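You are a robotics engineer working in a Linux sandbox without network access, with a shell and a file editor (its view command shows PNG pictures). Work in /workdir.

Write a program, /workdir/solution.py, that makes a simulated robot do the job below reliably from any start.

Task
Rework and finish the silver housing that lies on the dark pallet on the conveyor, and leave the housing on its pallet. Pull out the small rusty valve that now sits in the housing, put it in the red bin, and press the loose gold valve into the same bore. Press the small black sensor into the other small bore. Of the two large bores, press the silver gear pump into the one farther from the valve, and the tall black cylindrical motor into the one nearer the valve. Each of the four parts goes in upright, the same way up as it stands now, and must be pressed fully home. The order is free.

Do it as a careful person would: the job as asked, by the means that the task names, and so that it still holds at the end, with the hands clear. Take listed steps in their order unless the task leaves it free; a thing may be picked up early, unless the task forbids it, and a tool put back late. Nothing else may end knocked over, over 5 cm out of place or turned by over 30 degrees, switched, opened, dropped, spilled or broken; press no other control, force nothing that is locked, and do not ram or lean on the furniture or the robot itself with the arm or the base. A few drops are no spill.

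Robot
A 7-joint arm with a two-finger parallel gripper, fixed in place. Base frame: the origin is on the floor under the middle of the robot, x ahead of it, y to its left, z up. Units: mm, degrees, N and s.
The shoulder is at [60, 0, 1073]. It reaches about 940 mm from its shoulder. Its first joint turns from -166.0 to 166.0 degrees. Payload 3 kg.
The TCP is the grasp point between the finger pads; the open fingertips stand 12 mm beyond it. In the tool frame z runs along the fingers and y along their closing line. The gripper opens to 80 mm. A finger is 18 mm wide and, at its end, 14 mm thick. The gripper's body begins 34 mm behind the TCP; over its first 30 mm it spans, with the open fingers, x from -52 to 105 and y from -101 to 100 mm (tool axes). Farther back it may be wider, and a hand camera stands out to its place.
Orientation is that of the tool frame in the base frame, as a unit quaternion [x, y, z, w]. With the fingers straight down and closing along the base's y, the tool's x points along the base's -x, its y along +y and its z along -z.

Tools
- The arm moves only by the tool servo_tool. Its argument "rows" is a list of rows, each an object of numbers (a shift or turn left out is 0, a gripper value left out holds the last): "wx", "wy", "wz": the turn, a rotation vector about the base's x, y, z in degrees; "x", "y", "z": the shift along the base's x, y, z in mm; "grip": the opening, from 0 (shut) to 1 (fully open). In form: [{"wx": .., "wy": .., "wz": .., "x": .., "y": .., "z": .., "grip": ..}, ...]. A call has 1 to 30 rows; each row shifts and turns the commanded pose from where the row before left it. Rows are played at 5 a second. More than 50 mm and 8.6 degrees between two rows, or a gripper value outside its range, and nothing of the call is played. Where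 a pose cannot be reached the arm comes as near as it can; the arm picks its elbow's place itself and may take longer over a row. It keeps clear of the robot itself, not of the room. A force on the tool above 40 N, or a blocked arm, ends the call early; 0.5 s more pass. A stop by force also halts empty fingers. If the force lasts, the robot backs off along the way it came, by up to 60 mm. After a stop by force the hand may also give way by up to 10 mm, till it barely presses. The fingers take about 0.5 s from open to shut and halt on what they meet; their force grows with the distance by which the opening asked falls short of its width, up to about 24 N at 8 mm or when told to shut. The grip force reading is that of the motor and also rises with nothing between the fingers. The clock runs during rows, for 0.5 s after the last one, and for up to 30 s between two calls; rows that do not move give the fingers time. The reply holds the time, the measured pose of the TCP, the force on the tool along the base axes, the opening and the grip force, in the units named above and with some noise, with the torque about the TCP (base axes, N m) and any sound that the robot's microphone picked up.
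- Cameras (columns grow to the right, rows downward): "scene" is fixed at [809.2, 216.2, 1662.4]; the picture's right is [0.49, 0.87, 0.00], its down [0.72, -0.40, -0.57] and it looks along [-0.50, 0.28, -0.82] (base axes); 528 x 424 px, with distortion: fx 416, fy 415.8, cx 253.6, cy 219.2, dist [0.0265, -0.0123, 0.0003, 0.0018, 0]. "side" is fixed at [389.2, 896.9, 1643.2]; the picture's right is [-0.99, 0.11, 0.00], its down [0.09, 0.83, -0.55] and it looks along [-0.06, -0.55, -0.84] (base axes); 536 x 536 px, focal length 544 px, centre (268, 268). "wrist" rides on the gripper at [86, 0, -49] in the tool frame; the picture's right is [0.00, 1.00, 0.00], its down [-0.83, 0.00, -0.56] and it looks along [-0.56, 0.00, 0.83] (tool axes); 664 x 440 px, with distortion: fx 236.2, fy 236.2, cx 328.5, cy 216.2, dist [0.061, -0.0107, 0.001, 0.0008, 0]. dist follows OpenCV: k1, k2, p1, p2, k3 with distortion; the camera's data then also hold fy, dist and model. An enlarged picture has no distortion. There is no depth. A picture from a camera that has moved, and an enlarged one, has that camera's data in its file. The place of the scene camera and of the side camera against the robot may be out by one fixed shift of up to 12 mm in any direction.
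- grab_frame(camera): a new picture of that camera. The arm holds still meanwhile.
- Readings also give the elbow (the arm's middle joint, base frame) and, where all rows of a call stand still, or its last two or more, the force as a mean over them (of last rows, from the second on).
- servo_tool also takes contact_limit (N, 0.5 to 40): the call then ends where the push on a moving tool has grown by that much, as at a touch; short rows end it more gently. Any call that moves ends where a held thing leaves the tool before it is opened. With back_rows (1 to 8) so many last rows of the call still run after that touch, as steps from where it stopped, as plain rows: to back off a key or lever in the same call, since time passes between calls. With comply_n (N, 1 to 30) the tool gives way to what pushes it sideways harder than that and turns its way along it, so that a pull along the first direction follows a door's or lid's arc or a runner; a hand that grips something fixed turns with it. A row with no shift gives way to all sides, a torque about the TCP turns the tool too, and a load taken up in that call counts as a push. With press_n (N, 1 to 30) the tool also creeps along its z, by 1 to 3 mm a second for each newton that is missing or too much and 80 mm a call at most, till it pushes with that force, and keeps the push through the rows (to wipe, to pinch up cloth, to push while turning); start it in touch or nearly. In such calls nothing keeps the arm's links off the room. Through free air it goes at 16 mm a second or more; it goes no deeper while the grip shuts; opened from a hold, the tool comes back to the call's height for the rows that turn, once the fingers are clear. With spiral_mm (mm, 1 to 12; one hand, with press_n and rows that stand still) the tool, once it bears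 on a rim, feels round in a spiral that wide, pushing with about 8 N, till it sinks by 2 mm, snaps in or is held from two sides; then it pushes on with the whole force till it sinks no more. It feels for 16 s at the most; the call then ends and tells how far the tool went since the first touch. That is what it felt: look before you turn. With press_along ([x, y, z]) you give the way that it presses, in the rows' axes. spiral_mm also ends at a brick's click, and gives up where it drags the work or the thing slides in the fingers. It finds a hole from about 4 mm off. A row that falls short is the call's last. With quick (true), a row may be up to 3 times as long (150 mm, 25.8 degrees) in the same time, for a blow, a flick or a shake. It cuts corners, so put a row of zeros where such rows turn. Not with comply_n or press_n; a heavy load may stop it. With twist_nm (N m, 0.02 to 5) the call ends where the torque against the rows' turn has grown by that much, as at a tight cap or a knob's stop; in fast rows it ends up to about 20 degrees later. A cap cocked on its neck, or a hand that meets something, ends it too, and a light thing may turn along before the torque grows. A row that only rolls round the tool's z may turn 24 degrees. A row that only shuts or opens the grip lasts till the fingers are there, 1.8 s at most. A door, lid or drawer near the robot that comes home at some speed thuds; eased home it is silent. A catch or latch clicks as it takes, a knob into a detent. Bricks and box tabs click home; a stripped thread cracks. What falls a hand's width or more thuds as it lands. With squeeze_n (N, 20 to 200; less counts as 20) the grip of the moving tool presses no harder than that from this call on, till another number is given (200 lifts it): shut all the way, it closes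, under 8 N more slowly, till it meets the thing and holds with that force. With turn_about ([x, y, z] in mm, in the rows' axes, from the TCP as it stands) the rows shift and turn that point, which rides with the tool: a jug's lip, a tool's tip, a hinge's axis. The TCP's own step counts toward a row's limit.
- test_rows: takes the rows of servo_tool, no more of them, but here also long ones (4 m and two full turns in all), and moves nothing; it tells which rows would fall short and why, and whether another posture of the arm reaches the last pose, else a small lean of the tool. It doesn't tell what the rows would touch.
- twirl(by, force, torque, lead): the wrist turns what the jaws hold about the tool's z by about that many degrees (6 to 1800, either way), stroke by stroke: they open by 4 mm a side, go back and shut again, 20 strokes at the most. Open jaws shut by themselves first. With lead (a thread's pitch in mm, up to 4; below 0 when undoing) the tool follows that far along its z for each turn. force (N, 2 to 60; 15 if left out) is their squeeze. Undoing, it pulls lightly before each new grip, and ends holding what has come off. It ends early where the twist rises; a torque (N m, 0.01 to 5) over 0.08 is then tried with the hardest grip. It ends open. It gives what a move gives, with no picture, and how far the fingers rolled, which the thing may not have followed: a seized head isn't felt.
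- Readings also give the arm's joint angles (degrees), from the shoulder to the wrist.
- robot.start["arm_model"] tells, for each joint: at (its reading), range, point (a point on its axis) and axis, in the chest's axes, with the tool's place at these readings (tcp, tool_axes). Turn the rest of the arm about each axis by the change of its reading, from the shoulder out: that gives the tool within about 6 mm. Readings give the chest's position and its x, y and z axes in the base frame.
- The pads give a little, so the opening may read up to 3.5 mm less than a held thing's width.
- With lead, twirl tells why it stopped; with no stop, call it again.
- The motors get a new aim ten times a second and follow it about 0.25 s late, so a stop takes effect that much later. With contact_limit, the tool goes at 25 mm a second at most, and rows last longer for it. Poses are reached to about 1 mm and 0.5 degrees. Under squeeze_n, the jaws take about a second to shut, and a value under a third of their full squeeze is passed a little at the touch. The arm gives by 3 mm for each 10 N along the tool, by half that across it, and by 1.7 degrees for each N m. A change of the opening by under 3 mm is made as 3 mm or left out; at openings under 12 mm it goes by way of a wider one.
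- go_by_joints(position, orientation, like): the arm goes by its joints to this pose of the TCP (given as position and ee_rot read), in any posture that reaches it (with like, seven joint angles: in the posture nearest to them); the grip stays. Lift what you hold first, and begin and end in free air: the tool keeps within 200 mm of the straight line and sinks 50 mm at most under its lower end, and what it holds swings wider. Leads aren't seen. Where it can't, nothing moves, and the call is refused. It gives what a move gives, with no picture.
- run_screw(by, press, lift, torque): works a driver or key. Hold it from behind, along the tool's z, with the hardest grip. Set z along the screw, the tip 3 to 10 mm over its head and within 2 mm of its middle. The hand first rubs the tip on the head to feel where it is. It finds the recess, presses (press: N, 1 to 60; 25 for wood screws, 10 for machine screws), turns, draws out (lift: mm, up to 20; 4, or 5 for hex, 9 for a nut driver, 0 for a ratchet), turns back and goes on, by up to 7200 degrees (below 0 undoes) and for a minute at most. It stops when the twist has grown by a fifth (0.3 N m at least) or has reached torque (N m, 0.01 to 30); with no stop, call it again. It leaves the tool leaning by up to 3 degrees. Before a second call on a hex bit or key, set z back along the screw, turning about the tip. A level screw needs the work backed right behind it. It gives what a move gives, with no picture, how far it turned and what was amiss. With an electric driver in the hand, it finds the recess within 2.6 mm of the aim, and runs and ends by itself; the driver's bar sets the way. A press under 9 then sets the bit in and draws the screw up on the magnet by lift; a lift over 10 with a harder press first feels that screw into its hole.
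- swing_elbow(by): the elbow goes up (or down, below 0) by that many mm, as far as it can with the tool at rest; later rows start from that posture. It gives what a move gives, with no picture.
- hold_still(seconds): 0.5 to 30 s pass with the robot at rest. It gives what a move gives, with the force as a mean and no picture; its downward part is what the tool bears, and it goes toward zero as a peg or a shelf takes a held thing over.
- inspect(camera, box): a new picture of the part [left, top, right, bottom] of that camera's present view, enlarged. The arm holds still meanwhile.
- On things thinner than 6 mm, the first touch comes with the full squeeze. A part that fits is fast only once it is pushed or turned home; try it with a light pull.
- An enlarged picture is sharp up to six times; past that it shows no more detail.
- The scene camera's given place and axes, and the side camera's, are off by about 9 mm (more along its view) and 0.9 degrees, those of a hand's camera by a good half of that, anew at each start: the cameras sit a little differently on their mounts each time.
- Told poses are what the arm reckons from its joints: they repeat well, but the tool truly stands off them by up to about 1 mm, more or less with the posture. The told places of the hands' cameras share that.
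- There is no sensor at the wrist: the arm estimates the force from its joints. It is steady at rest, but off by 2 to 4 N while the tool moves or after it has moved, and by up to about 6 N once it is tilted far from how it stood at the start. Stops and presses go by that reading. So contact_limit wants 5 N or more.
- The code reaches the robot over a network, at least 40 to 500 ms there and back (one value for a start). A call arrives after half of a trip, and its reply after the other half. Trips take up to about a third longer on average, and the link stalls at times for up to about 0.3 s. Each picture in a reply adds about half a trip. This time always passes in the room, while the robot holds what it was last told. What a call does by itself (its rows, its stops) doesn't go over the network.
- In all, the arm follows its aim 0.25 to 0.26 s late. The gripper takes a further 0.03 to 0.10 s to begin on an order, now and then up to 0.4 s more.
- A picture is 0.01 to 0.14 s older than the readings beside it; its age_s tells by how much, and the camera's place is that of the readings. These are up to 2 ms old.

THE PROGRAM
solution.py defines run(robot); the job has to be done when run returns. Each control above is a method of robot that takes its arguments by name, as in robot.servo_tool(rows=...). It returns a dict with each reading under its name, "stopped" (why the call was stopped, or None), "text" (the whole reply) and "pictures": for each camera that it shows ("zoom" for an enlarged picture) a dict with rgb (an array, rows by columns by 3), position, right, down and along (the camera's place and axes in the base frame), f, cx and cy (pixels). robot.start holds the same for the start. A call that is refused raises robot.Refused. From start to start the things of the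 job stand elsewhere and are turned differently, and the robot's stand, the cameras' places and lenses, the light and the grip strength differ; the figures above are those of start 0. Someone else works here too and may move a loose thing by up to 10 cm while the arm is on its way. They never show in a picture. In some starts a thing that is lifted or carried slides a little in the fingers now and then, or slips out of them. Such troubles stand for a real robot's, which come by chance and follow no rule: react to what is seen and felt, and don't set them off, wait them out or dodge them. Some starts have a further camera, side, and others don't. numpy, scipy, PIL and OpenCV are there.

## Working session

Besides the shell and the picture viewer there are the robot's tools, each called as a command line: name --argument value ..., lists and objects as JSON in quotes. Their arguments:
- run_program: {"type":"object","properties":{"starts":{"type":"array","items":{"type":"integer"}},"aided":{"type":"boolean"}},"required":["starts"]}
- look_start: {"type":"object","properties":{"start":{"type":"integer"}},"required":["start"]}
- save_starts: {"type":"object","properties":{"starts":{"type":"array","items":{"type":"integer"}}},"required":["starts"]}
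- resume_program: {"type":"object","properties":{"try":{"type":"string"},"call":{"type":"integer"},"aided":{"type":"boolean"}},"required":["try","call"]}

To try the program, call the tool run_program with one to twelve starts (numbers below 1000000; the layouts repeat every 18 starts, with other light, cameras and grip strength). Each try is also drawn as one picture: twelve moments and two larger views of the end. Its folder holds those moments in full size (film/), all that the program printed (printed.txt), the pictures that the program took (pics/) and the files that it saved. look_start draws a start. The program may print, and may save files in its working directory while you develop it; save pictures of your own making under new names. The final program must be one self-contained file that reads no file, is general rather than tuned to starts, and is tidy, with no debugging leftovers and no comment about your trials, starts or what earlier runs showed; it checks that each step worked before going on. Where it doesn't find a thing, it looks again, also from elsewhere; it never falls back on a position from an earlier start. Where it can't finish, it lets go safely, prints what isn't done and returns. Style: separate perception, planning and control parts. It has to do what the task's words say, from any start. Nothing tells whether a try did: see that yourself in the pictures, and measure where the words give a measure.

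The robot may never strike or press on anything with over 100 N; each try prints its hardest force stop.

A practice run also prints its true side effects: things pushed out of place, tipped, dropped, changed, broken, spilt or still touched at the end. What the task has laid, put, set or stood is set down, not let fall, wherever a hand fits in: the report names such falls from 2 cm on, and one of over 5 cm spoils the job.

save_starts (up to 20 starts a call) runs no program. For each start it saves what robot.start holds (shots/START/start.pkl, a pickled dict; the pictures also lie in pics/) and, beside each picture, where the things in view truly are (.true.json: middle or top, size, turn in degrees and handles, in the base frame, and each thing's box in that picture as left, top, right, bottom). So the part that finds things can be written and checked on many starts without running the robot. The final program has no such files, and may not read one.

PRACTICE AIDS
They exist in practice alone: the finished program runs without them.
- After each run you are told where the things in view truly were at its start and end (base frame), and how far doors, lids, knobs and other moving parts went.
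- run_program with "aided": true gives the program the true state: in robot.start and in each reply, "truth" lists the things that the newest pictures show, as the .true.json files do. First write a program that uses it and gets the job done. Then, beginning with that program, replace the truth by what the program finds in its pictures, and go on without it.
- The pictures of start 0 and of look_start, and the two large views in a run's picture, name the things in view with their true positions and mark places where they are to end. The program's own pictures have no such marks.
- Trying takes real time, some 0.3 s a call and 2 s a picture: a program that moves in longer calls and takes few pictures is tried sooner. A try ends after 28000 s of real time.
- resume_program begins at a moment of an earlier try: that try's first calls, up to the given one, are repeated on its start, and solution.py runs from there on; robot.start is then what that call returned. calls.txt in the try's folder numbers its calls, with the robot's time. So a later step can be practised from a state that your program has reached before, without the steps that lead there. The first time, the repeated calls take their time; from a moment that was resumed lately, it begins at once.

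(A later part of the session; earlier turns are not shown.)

run_program --starts '[20,23,29,35]' --aided true

```text
start 20: the program ran to its end; ended at 1536 s after 740 calls; force stops 0; side effects: sensor m was dropped, not set down; motor m was dropped, not set down; picture: runs/019_start20/film.png
truly, at the start (base frame, mm): rusty valve with a torn seal middle [413.0, 472.0, 919.0], turned -45.0 degrees; red reject bin middle [682.0, 251.0, 849.0], turned 61.0 degrees; non-return valve middle [520.0, 548.0, 897.0], turned -45.0 degrees; valve bore of housing four four one six top [413.0, 472.0, 898.0], turned -45.0 degrees; clutch sensor middle [484.0, 608.0, 902.0], turned 169.0 degrees; sensor bore of housing four four one six top [371.0, 512.0, 898.0], turned -45.0 degrees; gear pump middle [272.0, 527.0, 917.0], turned -45.0 degrees; pump bore of housing four four one six top [368.0, 573.0, 898.0], turned -45.0 degrees; pump motor middle [408.0, 663.0, 939.0], turned -45.0 degrees; motor bore of housing four four one six top [433.0, 525.0, 898.0], turned -45.0 degrees; valve-fitted housing middle [396.0, 537.0, 901.0], turned -45.0 degrees; hanging air screwdriver four middle [710.0, 407.0, 1352.0], slid to -0.0 (shut 0.0, open 200.0); workpiece pallet middle [396.0, 537.0, 874.0], turned -45.0 degrees
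truly, at the end (base frame, mm): rusty valve with a torn seal middle [693.0, 224.0, 823.0], turned 143.0 degrees; red reject bin middle [682.0, 251.0, 849.0], turned 61.0 degrees; non-return valve middle [412.0, 472.0, 919.0], turned -45.0 degrees; valve bore of housing four four one six top [412.0, 472.0, 898.0], turned -45.0 degrees; clutch sensor middle [371.0, 513.0, 924.0], turned 175.0 degrees; sensor bore of housing four four one six top [370.0, 512.0, 898.0], turned -45.0 degrees; gear pump middle [367.0, 572.0, 939.0], turned -40.0 degrees; pump bore of housing four four one six top [367.0, 572.0, 898.0], turned -45.0 degrees; pump motor middle [435.0, 527.0, 961.0], turned -45.0 degrees; motor bore of housing four four one six top [433.0, 525.0, 898.0], turned -45.0 degrees; hanging air screwdriver four middle [710.0, 407.0, 1352.0], slid to -0.0 (shut 0.0, open 200.0); raw casting middle [915.0, 420.0, 1018.0], turned -45.0 degrees; parts crate middle [956.0, 461.0, 1127.0], turned -45.0 degrees
truly, parts that move: hanging air screwdriver four slides from 0 (shut) to 200 (open) mm: -0 at the start, -0 to -0 on the way, -0 at the end
Setback: injected drop of the rusty valve
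Setback: injected drop of the gold valve
Setback: injected drop of the sensor
Setback: the fingers have not closed on the sensor as planned
Setback: the fingers have not closed on the sensor as planned
Setback: the fingers have not closed on the sensor as planned
Setback: the fingers have not closed on the sensor as planned
Setback: injected drop of the gear pump
Setback: injected drop of the motor
The housing is finished.

start 23: the program ran to its end; ended at 1697 s after 835 calls; force stops 0; side effects: none; picture: runs/019_start23/film.png
truly, at the start (base frame, mm): rusty valve with a torn seal middle [342.0, 472.0, 919.0], turned -45.0 degrees; red reject bin middle [676.0, 192.0, 849.0], turned 46.0 degrees; non-return valve middle [449.0, 548.0, 897.0], turned -45.0 degrees; valve bore of housing four four one six top [342.0, 472.0, 898.0], turned -45.0 degrees; clutch sensor middle [400.0, 598.0, 902.0], turned -45.0 degrees; sensor bore of housing four four one six top [300.0, 512.0, 898.0], turned -45.0 degrees; gear pump middle [202.0, 527.0, 917.0], turned -45.0 degrees; pump bore of housing four four one six top [297.0, 573.0, 898.0], turned -45.0 degrees; pump motor middle [354.0, 653.0, 939.0], turned -130.0 degrees; motor bore of housing four four one six top [363.0, 525.0, 898.0], turned -45.0 degrees; hanging air screwdriver four middle [639.0, 407.0, 1352.0], slid to -0.0 (shut 0.0, open 200.0)
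truly, at the end (base frame, mm): rusty valve with a torn seal middle [606.0, 287.0, 819.0], turned 124.0 degrees; red reject bin middle [677.0, 192.0, 849.0], turned 45.0 degrees; non-return valve middle [343.0, 471.0, 919.0], turned -44.0 degrees; valve bore of housing four four one six top [342.0, 472.0, 898.0], turned -45.0 degrees; clutch sensor middle [299.0, 510.0, 924.0], turned -45.0 degrees; sensor bore of housing four four one six top [300.0, 512.0, 898.0], turned -45.0 degrees; gear pump middle [297.0, 573.0, 939.0], turned 77.0 degrees; pump bore of housing four four one six top [297.0, 573.0, 898.0], turned -45.0 degrees; pump motor middle [364.0, 527.0, 961.0], turned -14.0 degrees; motor bore of housing four four one six top [362.0, 525.0, 898.0], turned -45.0 degrees; raw casting middle [844.0, 420.0, 1018.0], turned -45.0 degrees; hanging air screwdriver four middle [639.0, 407.0, 1352.0], slid to -0.0 (shut 0.0, open 200.0); parts crate middle [886.0, 461.0, 1127.0], turned -45.0 degrees; raw casting middle [913.0, 489.0, 1070.0], turned -45.0 degrees
truly, parts that move: hanging air screwdriver four slides from 0 (shut) to 200 (open) mm: -0 at the start, -0 to -0 on the way, -0 at the end
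Setback: injected drop of the rusty valve
Setback: the fingers have not closed on the rusty valve as planned
Setback: no grasp has room and is within reach
Setback: injected drop of the gold valve
Setback: no grasp has room and is within reach
Setback: injected drop of the sensor
Setback: no grasp has room and is within reach
Setback: injected drop of the gear pump
Setback: the gear pump is no longer where it was
Setback: a move was stopped: stopped in row 5: the held thing left the tool; the commanded pose is now the measured one
Setback: no grasp has room and is within reach
Setback: injected drop of the motor
Setback: no grasp has room and is within reach
Setback: no grasp has room and is within reach
Not done: rusty valve

start 29: the program ran to its end; ended at 1063 s after 658 calls; force stops 0; side effects: none; picture: runs/019_start29/film.png
truly, at the start (base frame, mm): rusty valve with a torn seal middle [448.0, 508.0, 919.0], turned -45.0 degrees; red reject bin middle [629.0, 375.0, 849.0], turned -45.0 degrees; non-return valve middle [555.0, 583.0, 897.0], turned -45.0 degrees; valve bore of housing four four one six top [448.0, 508.0, 898.0], turned -45.0 degrees; clutch sensor middle [383.0, 485.0, 902.0], turned -161.0 degrees; sensor bore of housing four four one six top [406.0, 547.0, 898.0], turned -45.0 degrees; gear pump middle [308.0, 562.0, 917.0], turned -45.0 degrees; pump bore of housing four four one six top [403.0, 608.0, 898.0], turned -45.0 degrees; pump motor middle [443.0, 698.0, 939.0], turned -45.0 degrees; motor bore of housing four four one six top [469.0, 561.0, 898.0], turned -45.0 degrees; valve-fitted housing middle [431.0, 573.0, 901.0], turned -45.0 degrees; workpiece pallet middle [431.0, 573.0, 874.0],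 turned -45.0 degrees
truly, at the end (base frame, mm): rusty valve with a torn seal middle [588.0, 522.0, 819.0], turned 19.0 degrees; red reject bin middle [629.0, 375.0, 849.0], turned -45.0 degrees; non-return valve middle [450.0, 508.0, 919.0], turned -60.0 degrees; valve bore of housing four four one six top [448.0, 508.0, 898.0], turned -45.0 degrees; clutch sensor middle [406.0, 546.0, 924.0], turned -158.0 degrees; sensor bore of housing four four one six top [406.0, 548.0, 898.0], turned -45.0 degrees; gear pump middle [403.0, 609.0, 939.0], turned -101.0 degrees; pump bore of housing four four one six top [403.0, 608.0, 898.0], turned -45.0 degrees; pump motor middle [471.0, 563.0, 961.0], turned -46.0 degrees; motor bore of housing four four one six top [469.0, 561.0, 898.0], turned -45.0 degrees; valve-fitted housing middle [431.0, 573.0, 901.0], turned -45.0 degrees; workpiece pallet middle [431.0, 573.0, 874.0], turned -45.0 degrees; parts crate middle [992.0, 497.0, 1127.0], turned -45.0 degrees
Setback: injected drop of the rusty valve
Setback: no grasp has room and is within reach
Setback: injected drop of the gold valve
Setback: no grasp has room and is within reach
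Setback: injected drop of the sensor
Setback: no grasp has room and is within reach
Setback: injected drop of the gear pump
Setback: no grasp has room and is within reach
Setback: no grasp has room and is within reach
Setback: injected drop of the motor
Setback: no grasp has room and is within reach
Not done: rusty valve

start 35: the program ran to its end; ended at 3632 s after 1525 calls; force stops 0; side effects: pump m on the floor; sensor m was not pressed home; picture: runs/019_start35/film.png
truly, at the start (base frame, mm): rusty valve with a torn seal middle [448.0, 508.0, 919.0], turned -45.0 degrees; red reject bin middle [622.0, 397.0, 849.0], turned -119.0 degrees; non-return valve middle [555.0, 583.0, 897.0], turned -45.0 degrees; valve bore of housing four four one six top [448.0, 508.0, 898.0], turned -45.0 degrees; clutch sensor middle [488.0, 649.0, 902.0], turned -59.0 degrees; sensor bore of housing four four one six top [406.0, 547.0, 898.0], turned -45.0 degrees; gear pump middle [308.0, 562.0, 917.0], turned -45.0 degrees; pump bore of housing four four one six top [403.0, 608.0, 898.0], turned -45.0 degrees; pump motor middle [443.0, 698.0, 939.0], turned -45.0 degrees; motor bore of housing four four one six top [469.0, 561.0, 898.0], turned -45.0 degrees
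truly, at the end (base frame, mm): rusty valve with a torn seal middle [588.0, 402.0, 823.0], turned -105.0 degrees; red reject bin middle [622.0, 398.0, 849.0], turned -119.0 degrees; non-return valve middle [446.0, 506.0, 919.0], turned -5.0 degrees; valve bore of housing four four one six top [448.0, 507.0, 898.0], turned -44.0 degrees; clutch sensor middle [485.0, 769.0, 870.0], turned 60.0 degrees; sensor bore of housing four four one six top [405.0, 546.0, 898.0], turned -44.0 degrees; gear pump middle [283.0, 607.0, 29.0], turned -37.0 degrees; pump bore of housing four four one six top [401.0, 606.0, 898.0], turned -44.0 degrees; pump motor middle [506.0, 767.0, 902.0], turned -59.0 degrees; motor bore of housing four four one six top [468.0, 560.0, 898.0], turned -44.0 degrees; valve-fitted housing middle [430.0, 571.0, 901.0], turned -44.0 degrees; workpiece pallet middle [431.0, 573.0, 874.0], turned -45.0 degrees; grease cartridge middle [403.0, 969.0, 965.0], turned -45.0 degrees
truly, parts that move: hanging air screwdriver four slides from 0 (shut) to 200 (open) mm: -0 at the start, -0 to -0 on the way, -0 at the end; greasing station start button slides from 0 (shut) to 4 (open) mm: -0 at the start, -0 to -0 on the way, -0 at the end
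Setback: injected drop of the rusty valve
Setback: injected drop of the gold valve
Setback: the gold valve does not enter its bore
Setback: injected drop of the sensor
Setback: no grasp has room and is within reach
Setback: injected drop of the gear pump
Setback: injected drop of the motor
Setback: no grasp has room and is within reach
Setback: the motor is no longer where it was
Setback: the motor is no longer where it was
Setback: the motor is no longer where it was
Setback: the motor is no longer where it was
Setback: the motor is no longer where it was
Setback: the motor is no longer where it was
Setback: the motor is no longer where it was
Not done: motor, gear pump, sensor
```

```bash
cd /workdir && grep -v "sight_housing\|  housing\|sight_part\|  grip\|feel False\|cannot follow\|NEXT" runs/019_start20/log.txt | cut -c1-190
```

```text
  40.7 calibrate 0.77 [396.2 538.5 876.4] -45.02 [ 1.5 -0.7 -1.2] [0.51 0.1  0.03]
  52.1   bin 0.86 (405.2 0.5 -66.0|y-164 l0.0) #1
 100.7   feel True [0.4 -35.4 61.4 az315.0 t-0.1 r0.1] goal [0.0 -36.0 52.0 az315.1 t-0.0 r0.0] [1.2, -1.4, 2.8] 0.0
 102.2 touch None rise -0.6
 102.2 calibrate 0.77 [396.2 538.5 875.8] -44.91 [ 1.4 -1.  -0.7] [ 0.54  0.15 -0.05]
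 102.2 move cost 0.7 True 20 35 [57.8 -34.0 64.0 az255.0 t-0.0 r0.0] [438.9 9.4 -19.9 az240.0 t-0.0 r0.0] cpu0.1
 124.1   held 12 rusty valve 0.49 (57.2 -34.8 58.6|y0 l0.4) foot change [0. 0. 0.] err [ 0.2  0.4 -0.1] tilt 0 #9 cpu0.2
 124.1 move cost 0.6 True 20 35 [57.3 -34.8 99.9 az255.3 t0.0 r-0.2] [438.8 9.4 -20.5 az240.3 t0.0 r-0.2] cpu0.0
 130.2   !! [269.8 -10.1 110.5 az247.0 t0.1 r-0.3] ['heard: thud']
 130.2 INJECTED rusty valve [269.8 -10.1 110.5 az247.0 t0.1 r-0.3]
 131.5 PRINT Setback: injected drop of the rusty valve
 173.6   sight_fallen rusty valve 0.61 (206.2 -31.8 -60.1|y-87 l84.5) moved -1.0 err [-0.2  0.9 -1.3] tilt 84 #14 cpu8.6
 173.6 move cost 23.0 True 20 36 [174.2 -37.2 -46.1 az312.6 t-7.0 r-10.0] [423.7 16.2 -27.2 az238.4 t-9.6 r-8.8] cpu3.1
 209.8   held 12 rusty valve 0.41 (205.9 -43.6 -23.1|y-98 l87.1) foot change [0. 0. 0.] err [-2.1  0.3 -1.2] tilt 83 #18 cpu0.2
 209.8 move cost 9.9 True 20 36 [173.2 -39.1 -11.3 az312.6 t-7.1 r-10.0] [428.9 2.4 -35.5 az237.6 t-7.1 r-10.0] cpu0.1
 217.6   held 12 rusty valve 0.45 (433.8 -30.2 42.3|y-172 l87.2) foot change [0. 0. 0.] err [-0.3  1.1 -1.9] tilt 83 #19 cpu0.2
 217.6   bin 0.60 (404.3 -1.3 -65.4|y-164 l0.0) #20
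 217.6 move cost 8.3 True 20 36 [429.4 2.5 54.0 az237.9 t-7.0 r-9.9] [427.9 1.6 -35.5 az237.9 t-7.0 r-9.9] cpu0.1
 220.7   held 12 rusty valve 0.47 (432.6 -30.8 39.9|y-172 l87.2) foot change [0. 0. 0.] err [-0.6  1.5 -1.3] tilt 83 #21 cpu0.2
 268.6 move cost 0.2 True 20 35 [79.8 94.5 42.0 az195.4 t-0.0 r0.0] [58.0 -34.0 64.0 az195.4 t0.0 r0.0] cpu0.0
 285.1   held 12 gold valve 0.38 (80.1 93.5 34.5|y60 l0.1) foot change [0. 0. 0.] err [-0.7  0.2 -0.2] tilt 1 #29 cpu0.2
 285.1   held 60 gold valve 0.51 (80.1 93.5 34.5|y60 l0.1) foot change [0. 0. 0.] err [-0.7  0.2 -0.2] tilt 1 #30 cpu0.9
 285.1 move cost 0.1 True 20 35 [79.9 93.9 76.6 az195.5 t0.0 r0.1] [57.9 -33.6 64.1 az195.5 t0.0 r0.0] cpu0.0
 291.5 INJECTED gold valve [59.7 -22.0 112.1 az195.5 t-0.2 r-0.1]
 292.8 PRINT Setback: injected drop of the gold valve
 335.4   sight_fallen gold valve 0.77 (67.1 26.1 21.7|y120 l0.4) moved -1.0 err [0.6 1.3 0. ] tilt 0 #34 cpu7.7
 335.4 move cost 0.2 True 20 35 [67.2 25.8 64.0 az195.5 t-0.0 r0.0] [58.0 -34.0 64.0 az195.5 t0.0 r0.0] cpu0.0
 363.6   held 12 gold valve 0.35 (67.2 25.4 56.5|y120 l0.0) foot change [0. 0. 0.] err [ 0.2 -0.2 -0.2] tilt 2 #38 cpu0.2
 363.6   held 60 gold valve 0.41 (67.2 25.4 56.5|y120 l0.0) foot change [0. 0. 0.] err [ 0.2  0.8 -0.2] tilt 2 #39 cpu0.9
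 363.6 move cost 0.1 True 20 35 [66.8 25.3 98.5 az195.4 t-0.2 r0.0] [57.6 -34.1 64.0 az195.4 t-0.2 r0.0] cpu0.0
 369.1   held 12 gold valve 0.39 (58.1 -33.8 70.1|y120 l0.0) foot change [0. 0. 0.] err [-0.1  0.3  0.4] tilt 2 #40 cpu0.2
 369.1   held 60 gold valve 0.50 (58.1 -33.8 70.1|y120 l0.0) foot change [0. 0. 0.] err [-0.1  0.3  0.4] tilt 2 #41 cpu0.9
 374.4   held 12 gold valve 0.40 (58.2 -33.4 64.9|y120 l0.0) foot change [0. 0. 0.] err [ 0.3  0.5 -0.8] tilt 2 #42 cpu0.2
 374.4   held 60 gold valve 0.51 (58.2 -33.4 64.9|y120 l0.0) foot change [0. 0. 0.] err [ 0.3  0.5 -0.8] tilt 2 #43 cpu0.8
 385.8   feel True [57.0 -34.3 64.2 az195.4 t-0.2 r0.0] goal [57.6 -34.1 58.0 az195.4 t-0.2 r0.0] [0.5, -1.4, 3.6] 19.2
 385.8   held 12 gold valve 0.34 (57.4 -34.2 22.2|y120 l0.0) foot change [0. 0. 0.] err [-0.5  0.  -0.5] tilt 2 #44 cpu0.2
 385.8   held 60 gold valve 0.46 (57.4 -34.2 22.2|y120 l0.0) foot change [0. 0. 0.] err [-0.5  0.  -0.5] tilt 2 #45 cpu0.8
 401.1   feel True [58.3 -32.8 76.6 az195.4 t0.3 r-0.2] goal [58.0 -34.0 49.0 az195.4 t-0.0 r0.0] [0.7, -1.4, 4.8] 0.0
 402.6 touch gold valve rise -0.4
 432.8 move cost 1.3 True 21 40 [12.1 111.6 43.4 az348.9 t-10.0 r-0.0] [0.0 -36.0 65.4 az348.9 t-10.0 r-0.0] cpu0.0
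 457.1   held 12 sensor 0.73 (13.7 111.7 35.5|y-146 l0.6) foot change [0. 0. 0.] err [ 0.8  0.  -0.2] tilt 1 #52 cpu0.2
 457.1 move cost 0.4 True 21 40 [13.2 111.4 78.4 az349.2 t-9.9 r-0.1] [-0.1 -36.1 64.9 az349.2 t-10.5 r-0.1] cpu0.0
 462.8   !! [5.3 26.9 156.5 az348.8 t-10.0 r-0.1] ['heard: thud']
 462.8 INJECTED sensor [5.3 26.9 156.5 az348.8 t-10.0 r-0.1]
 464.2 PRINT Setback: injected drop of the sensor
 513.4   sight_fallen sensor 0.64 (-0.6 78.0 10.3|y-180 l90.2) moved -1.0 err [0.7 1.  0. ] tilt 90 #56 cpu11.7
 513.4 move cost 26.7 False 21 51 [-0.7 122.9 16.0 az195.2 t7.0 r0.0] [108.7 -115.0 19.5 az135.2 t6.8 r-0.1] cpu1.2
 546.4 PRINT Setback: the fingers have not closed on the sensor as planned
 579.3 move cost 35.3 False 21 51 [-4.9 123.8 16.0 az196.7 t7.0 r0.0] [108.7 -114.5 19.5 az136.7 t6.8 r-0.1] cpu1.0
 600.7 PRINT Setback: the fingers have not closed on the sensor as planned
 630.5 move cost 38.0 False 53 63 [-8.1 109.1 25.7 az319.2 t-20.0 r-10.0] [92.5 -114.1 29.1 az244.2 t-20.0 r-9.8] cpu1.1
 652.1 PRINT Setback: the fingers have not closed on the sensor as planned
 687.0 move cost 48.6 False 21 57 [-7.9 111.3 25.6 az183.8 t20.0 r-10.0] [101.7 -114.9 28.7 az153.8 t9.9 r-14.2] cpu1.0
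 714.7 PRINT Setback: the fingers have not closed on the sensor as planned
 745.8 move cost 28.6 False 21 51 [-7.6 118.1 22.2 az188.6 t20.0 r-10.0] [107.7 -114.7 25.5 az143.6 t14.1 r-11.6] cpu1.1
 773.1   held 12 sensor 0.19 (-36.3 82.2 47.3|y145 l96.4) foot change [0. 0. 0.] err [7.5 0.8 1.1] tilt 91 #84 cpu0.2
 773.1   held 60 sensor 0.60 (-40.6 78.8 37.7|y143 l87.5) foot change [-5.4  0.6 -9.6] err [ 2.3  0.7 -4.3] tilt 91 #85 cpu1.1
 773.1 move cost 16.5 False 21 51 [-8.3 118.1 55.6 az188.7 t20.3 r-10.1] [115.4 -113.6 29.7 az143.3 t22.8 r-10.1] cpu0.0
 783.4   held 12 sensor 0.64 (64.3 -119.0 154.4|y98 l89.8) foot change [0. 0. 0.] err [ 2.8 -0.9 -3.7] tilt 93 #86 cpu0.2
 799.2 untwist from [127.9, 86.1, -130.9, 124.5, 88.1, 132.2, 45.4] [0.2 -170.0 300.0 az142.9 t23.1 r-10.3]
 805.1 UNTWISTED [43.1, -17.4, 17.2, 121.0, 5.1, 75.6, 13.0]
 832.6 move cost 6.2 True 21 36 [105.1 -110.9 17.0 az145.1 t55.0 r0.0] [4.3 -41.2 67.0 az264.9 t-34.9 r0.0] cpu0.4
 852.8   held 12 sensor 0.63 (61.4 -118.9 43.4|y100 l89.2) foot change [0. 0. 0.] err [-0.3  0.4 -0.5] tilt 89 #93 cpu0.2
 852.8 move cost 1.8 True 21 36 [105.5 -111.5 51.0 az145.2 t54.6 r0.0] [4.7 -41.2 66.8 az264.7 t-34.6 r0.1] cpu0.0
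 866.4   held 12 sensor 0.52 (0.5 -35.3 72.7|y-140 l0.1) foot change [0. 0. 0.] err [-0.  -1.1 -1. ] tilt 1 #94 cpu0.2
 869.2   held 12 sensor 0.52 (-0.0 -36.7 65.1|y-140 l0.2) foot change [0. 0. 0.] err [-0.4 -0.9 -0.7] tilt 1 #95 cpu0.2
 880.8   feel True [4.7 -40.9 66.3 az264.8 t-34.7 r0.2] goal [4.7 -41.2 60.8 az264.7 t-34.6 r0.1] [1.3, 0.0, 2.1] 21.3
 880.8   held 12 sensor 0.57 (-0.1 -35.7 21.6|y-140 l0.1) foot change [0. 0. 0.] err [-1.1 -0.8 -1.2] tilt 0 #96 cpu0.2
 897.3   feel True [-0.2 -35.6 86.8 az264.5 t-0.4 r0.1] goal [-0.0 -36.0 59.0 az264.8 t-0.0 r0.0] [0.2, -1.6, 5.3] 0.0
 898.8 touch sensor rise -0.2
 930.5 move cost 0.2 True 60 74 [-79.8 -95.3 56.0 az224.9 t-0.0 r0.0] [-45.0 5.0 78.0 az239.9 t-0.0 r-0.0] cpu0.0
 954.9   held 12 gear pump 0.63 (-79.9 -95.2 34.6|y-0 l0.0) foot change [0. 0. 0.] err [-0.5  0.2  0.4] tilt 0 #103 cpu0.3
 954.9 move cost 0.2 True 60 74 [-79.8 -95.5 90.8 az225.2 t0.3 r-0.1] [-44.8 4.8 78.2 az240.2 t0.3 r-0.1] cpu0.0
 959.3 INJECTED gear pump [-56.0 -25.6 126.2 az235.5 t0.1 r-0.1]
 960.6 PRINT Setback: injected drop of the gear pump
1006.8   sight_fallen gear pump 0.32 (-105.1 -162.1 -45.3|y179 l91.1) moved -1.0 err [-55.3  -8.7 -87.3] tilt 0 #107 cpu26.9
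1047.5   sight_fallen gear pump 0.20 (-9.3 -51.4 53.2|y60 l106.4) moved -1.0 err [ 34.4 -55.2   0.3] tilt 0 #109 cpu23.5
1085.8   sight_fallen gear pump 0.29 (-73.3 -90.7 -3.5|y1 l105.8) moved -1.0 err [-39.3 -37.3 -55.9] tilt 0 #111 cpu25.4
1126.8   sight_fallen gear pump 0.36 (-79.8 -80.9 70.1|y167 l164.0) moved -1.0 err [  2.1   0.8 -10.5] tilt 0 #113 cpu22.7
1163.2   sight_fallen gear pump 0.70 (-72.9 -75.3 0.2|y-176 l0.1) moved -1.0 err [-0.4  1.2 -0.1] tilt 0 #115 cpu22.6
1163.2 move cost 0.6 True 60 74 [-72.9 -75.3 57.4 az229.6 t-10.0 r0.0] [-45.0 5.0 79.4 az229.6 t-10.0 r-0.0] cpu0.0
1209.8   held 12 gear pump 0.64 (-72.4 -74.2 34.8|y-176 l0.5) foot change [0. 0. 0.] err [ 0.5  0.8 -0.4] tilt 1 #119 cpu0.3
1209.8 move cost 0.0 True 60 74 [-72.8 -75.2 92.4 az229.6 t-10.2 r0.0] [-45.0 4.2 79.6 az229.6 t-10.1 r-0.4] cpu0.0
1214.5   held 12 gear pump 0.60 (-45.1 4.7 69.0|y-175 l0.2) foot change [0. 0. 0.] err [-0.   1.1 -0.2] tilt 0 #120 cpu0.3
1216.4   held 12 gear pump 0.62 (-44.7 5.2 65.6|y-175 l0.2) foot change [0. 0. 0.] err [ 0.4  1.2 -0.6] tilt 0 #121 cpu0.3
1226.5   feel True [-44.3 4.3 79.4 az229.8 t-9.7 r-0.3] goal [-45.0 4.2 73.6 az229.6 t-10.1 r-0.4] [-0.4, -2.0, -0.4] 59.8
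1226.5   held 12 gear pump 0.64 (-44.1 4.8 21.8|y-175 l0.3) foot change [0. 0. 0.] err [ 0.5  0.8 -0.4] tilt 0 #122 cpu0.3
1243.0   feel True [-44.9 5.2 115.5 az229.7 t0.0 r0.1] goal [-45.0 5.0 88.0 az229.8 t-0.0 r0.0] [0.7, -2.8, 4.4] 0.0
1244.5 touch gear pump rise -0.5
1275.9 move cost 0.0 True 60 76 [-79.3 94.4 99.0 az225.0 t-0.0 r0.0] [35.0 18.0 121.0 az225.0 t0.0 r-0.0] cpu0.0
1299.0   held 12 motor 0.73 (-79.9 95.3 34.3|y60 l0.0) foot change [0. 0. 0.] err [-2.1 -0.7 -0.4] tilt 0 #129 cpu0.2
1299.0 move cost 0.0 True 60 76 [-79.6 94.9 133.4 az224.9 t0.1 r-0.1] [35.2 17.6 121.1 az224.9 t0.1 r-0.2] cpu0.0
1304.2   !! [-22.5 55.1 224.1 az225.0 t0.1 r-0.3] ['heard: thud']
1304.2 INJECTED motor [-22.5 55.1 224.1 az225.0 t0.1 r-0.3]
1305.4 PRINT Setback: injected drop of the motor
1348.8   sight_fallen motor 0.16 (-65.2 76.5 41.7|y-62 l153.2) moved -1.0 err [  4.5  22.4 -79.2] tilt 0 #133 cpu9.3
1370.3   sight_fallen motor 0.33 (24.8 29.5 -24.2|y147 l71.8) moved -1.0 err [ 63.8 -57.1 -68.6] tilt 0 #135 cpu9.1
1394.3   sight_fallen motor 0.19 (-135.3 42.3 95.4|y-121 l146.3) moved -1.0 err [-51.5  35.  -21.6] tilt 0 #137 cpu9.9
1418.6   sight_fallen motor 0.16 (-68.4 20.3 43.1|y64 l45.3) moved -1.0 err [-28.6 -77.4  23.5] tilt 0 #139 cpu9.9
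1444.1   sight_fallen motor 0.81 (-59.7 84.0 0.0|y59 l0.1) moved -1.0 err [-1.9 -0.3 -0.7] tilt 0 #141 cpu10.0
1444.1 move cost 0.0 True 60 76 [-59.8 83.8 99.0 az224.2 t-0.0 r0.0] [35.0 18.0 121.0 az224.2 t0.0 r-0.0] cpu0.0
1472.5   held 12 motor 0.77 (-59.2 84.2 34.0|y59 l0.5) foot change [0. 0. 0.] err [-1.6 -0.  -0.7] tilt 0 #145 cpu0.2
1472.5 move cost 0.0 True 60 76 [-59.7 84.1 133.2 az224.3 t0.1 r0.2] [35.3 17.7 121.2 az224.3 t0.0 r-0.3] cpu0.0
1478.6   held 12 motor 0.74 (35.8 17.8 123.4|y59 l0.0) foot change [0. 0. 0.] err [-1.6 -0.5 -0.3] tilt 0 #146 cpu0.2
1481.6   held 12 motor 0.77 (34.5 18.2 64.6|y59 l0.0) foot change [-0.1  0.2 -1.1] err [-2.3 -0.3 -0.2] tilt 0 #147 cpu0.2
1493.0   feel True [36.0 17.7 121.1 az224.5 t-0.2 r-0.4] goal [35.5 17.7 116.4 az224.5 t0.0 r-0.3] [1.3, -1.5, -4.1] 59.8
1493.0   held 12 motor 0.65 (35.2 18.4 20.8|y59 l0.2) foot change [0. 0. 0.] err [-1.8 -0.  -2. ] tilt 0 #148 cpu0.2
1506.1   feel True [34.8 19.3 160.6 az224.5 t-0.0 r-0.1] goal [35.0 18.0 133.0 az224.5 t-0.0 r0.0] [-0.6, -2.7, 4.2] 0.0
1507.6 touch motor rise -0.4
1535.3 PRINT The housing is finished.
```

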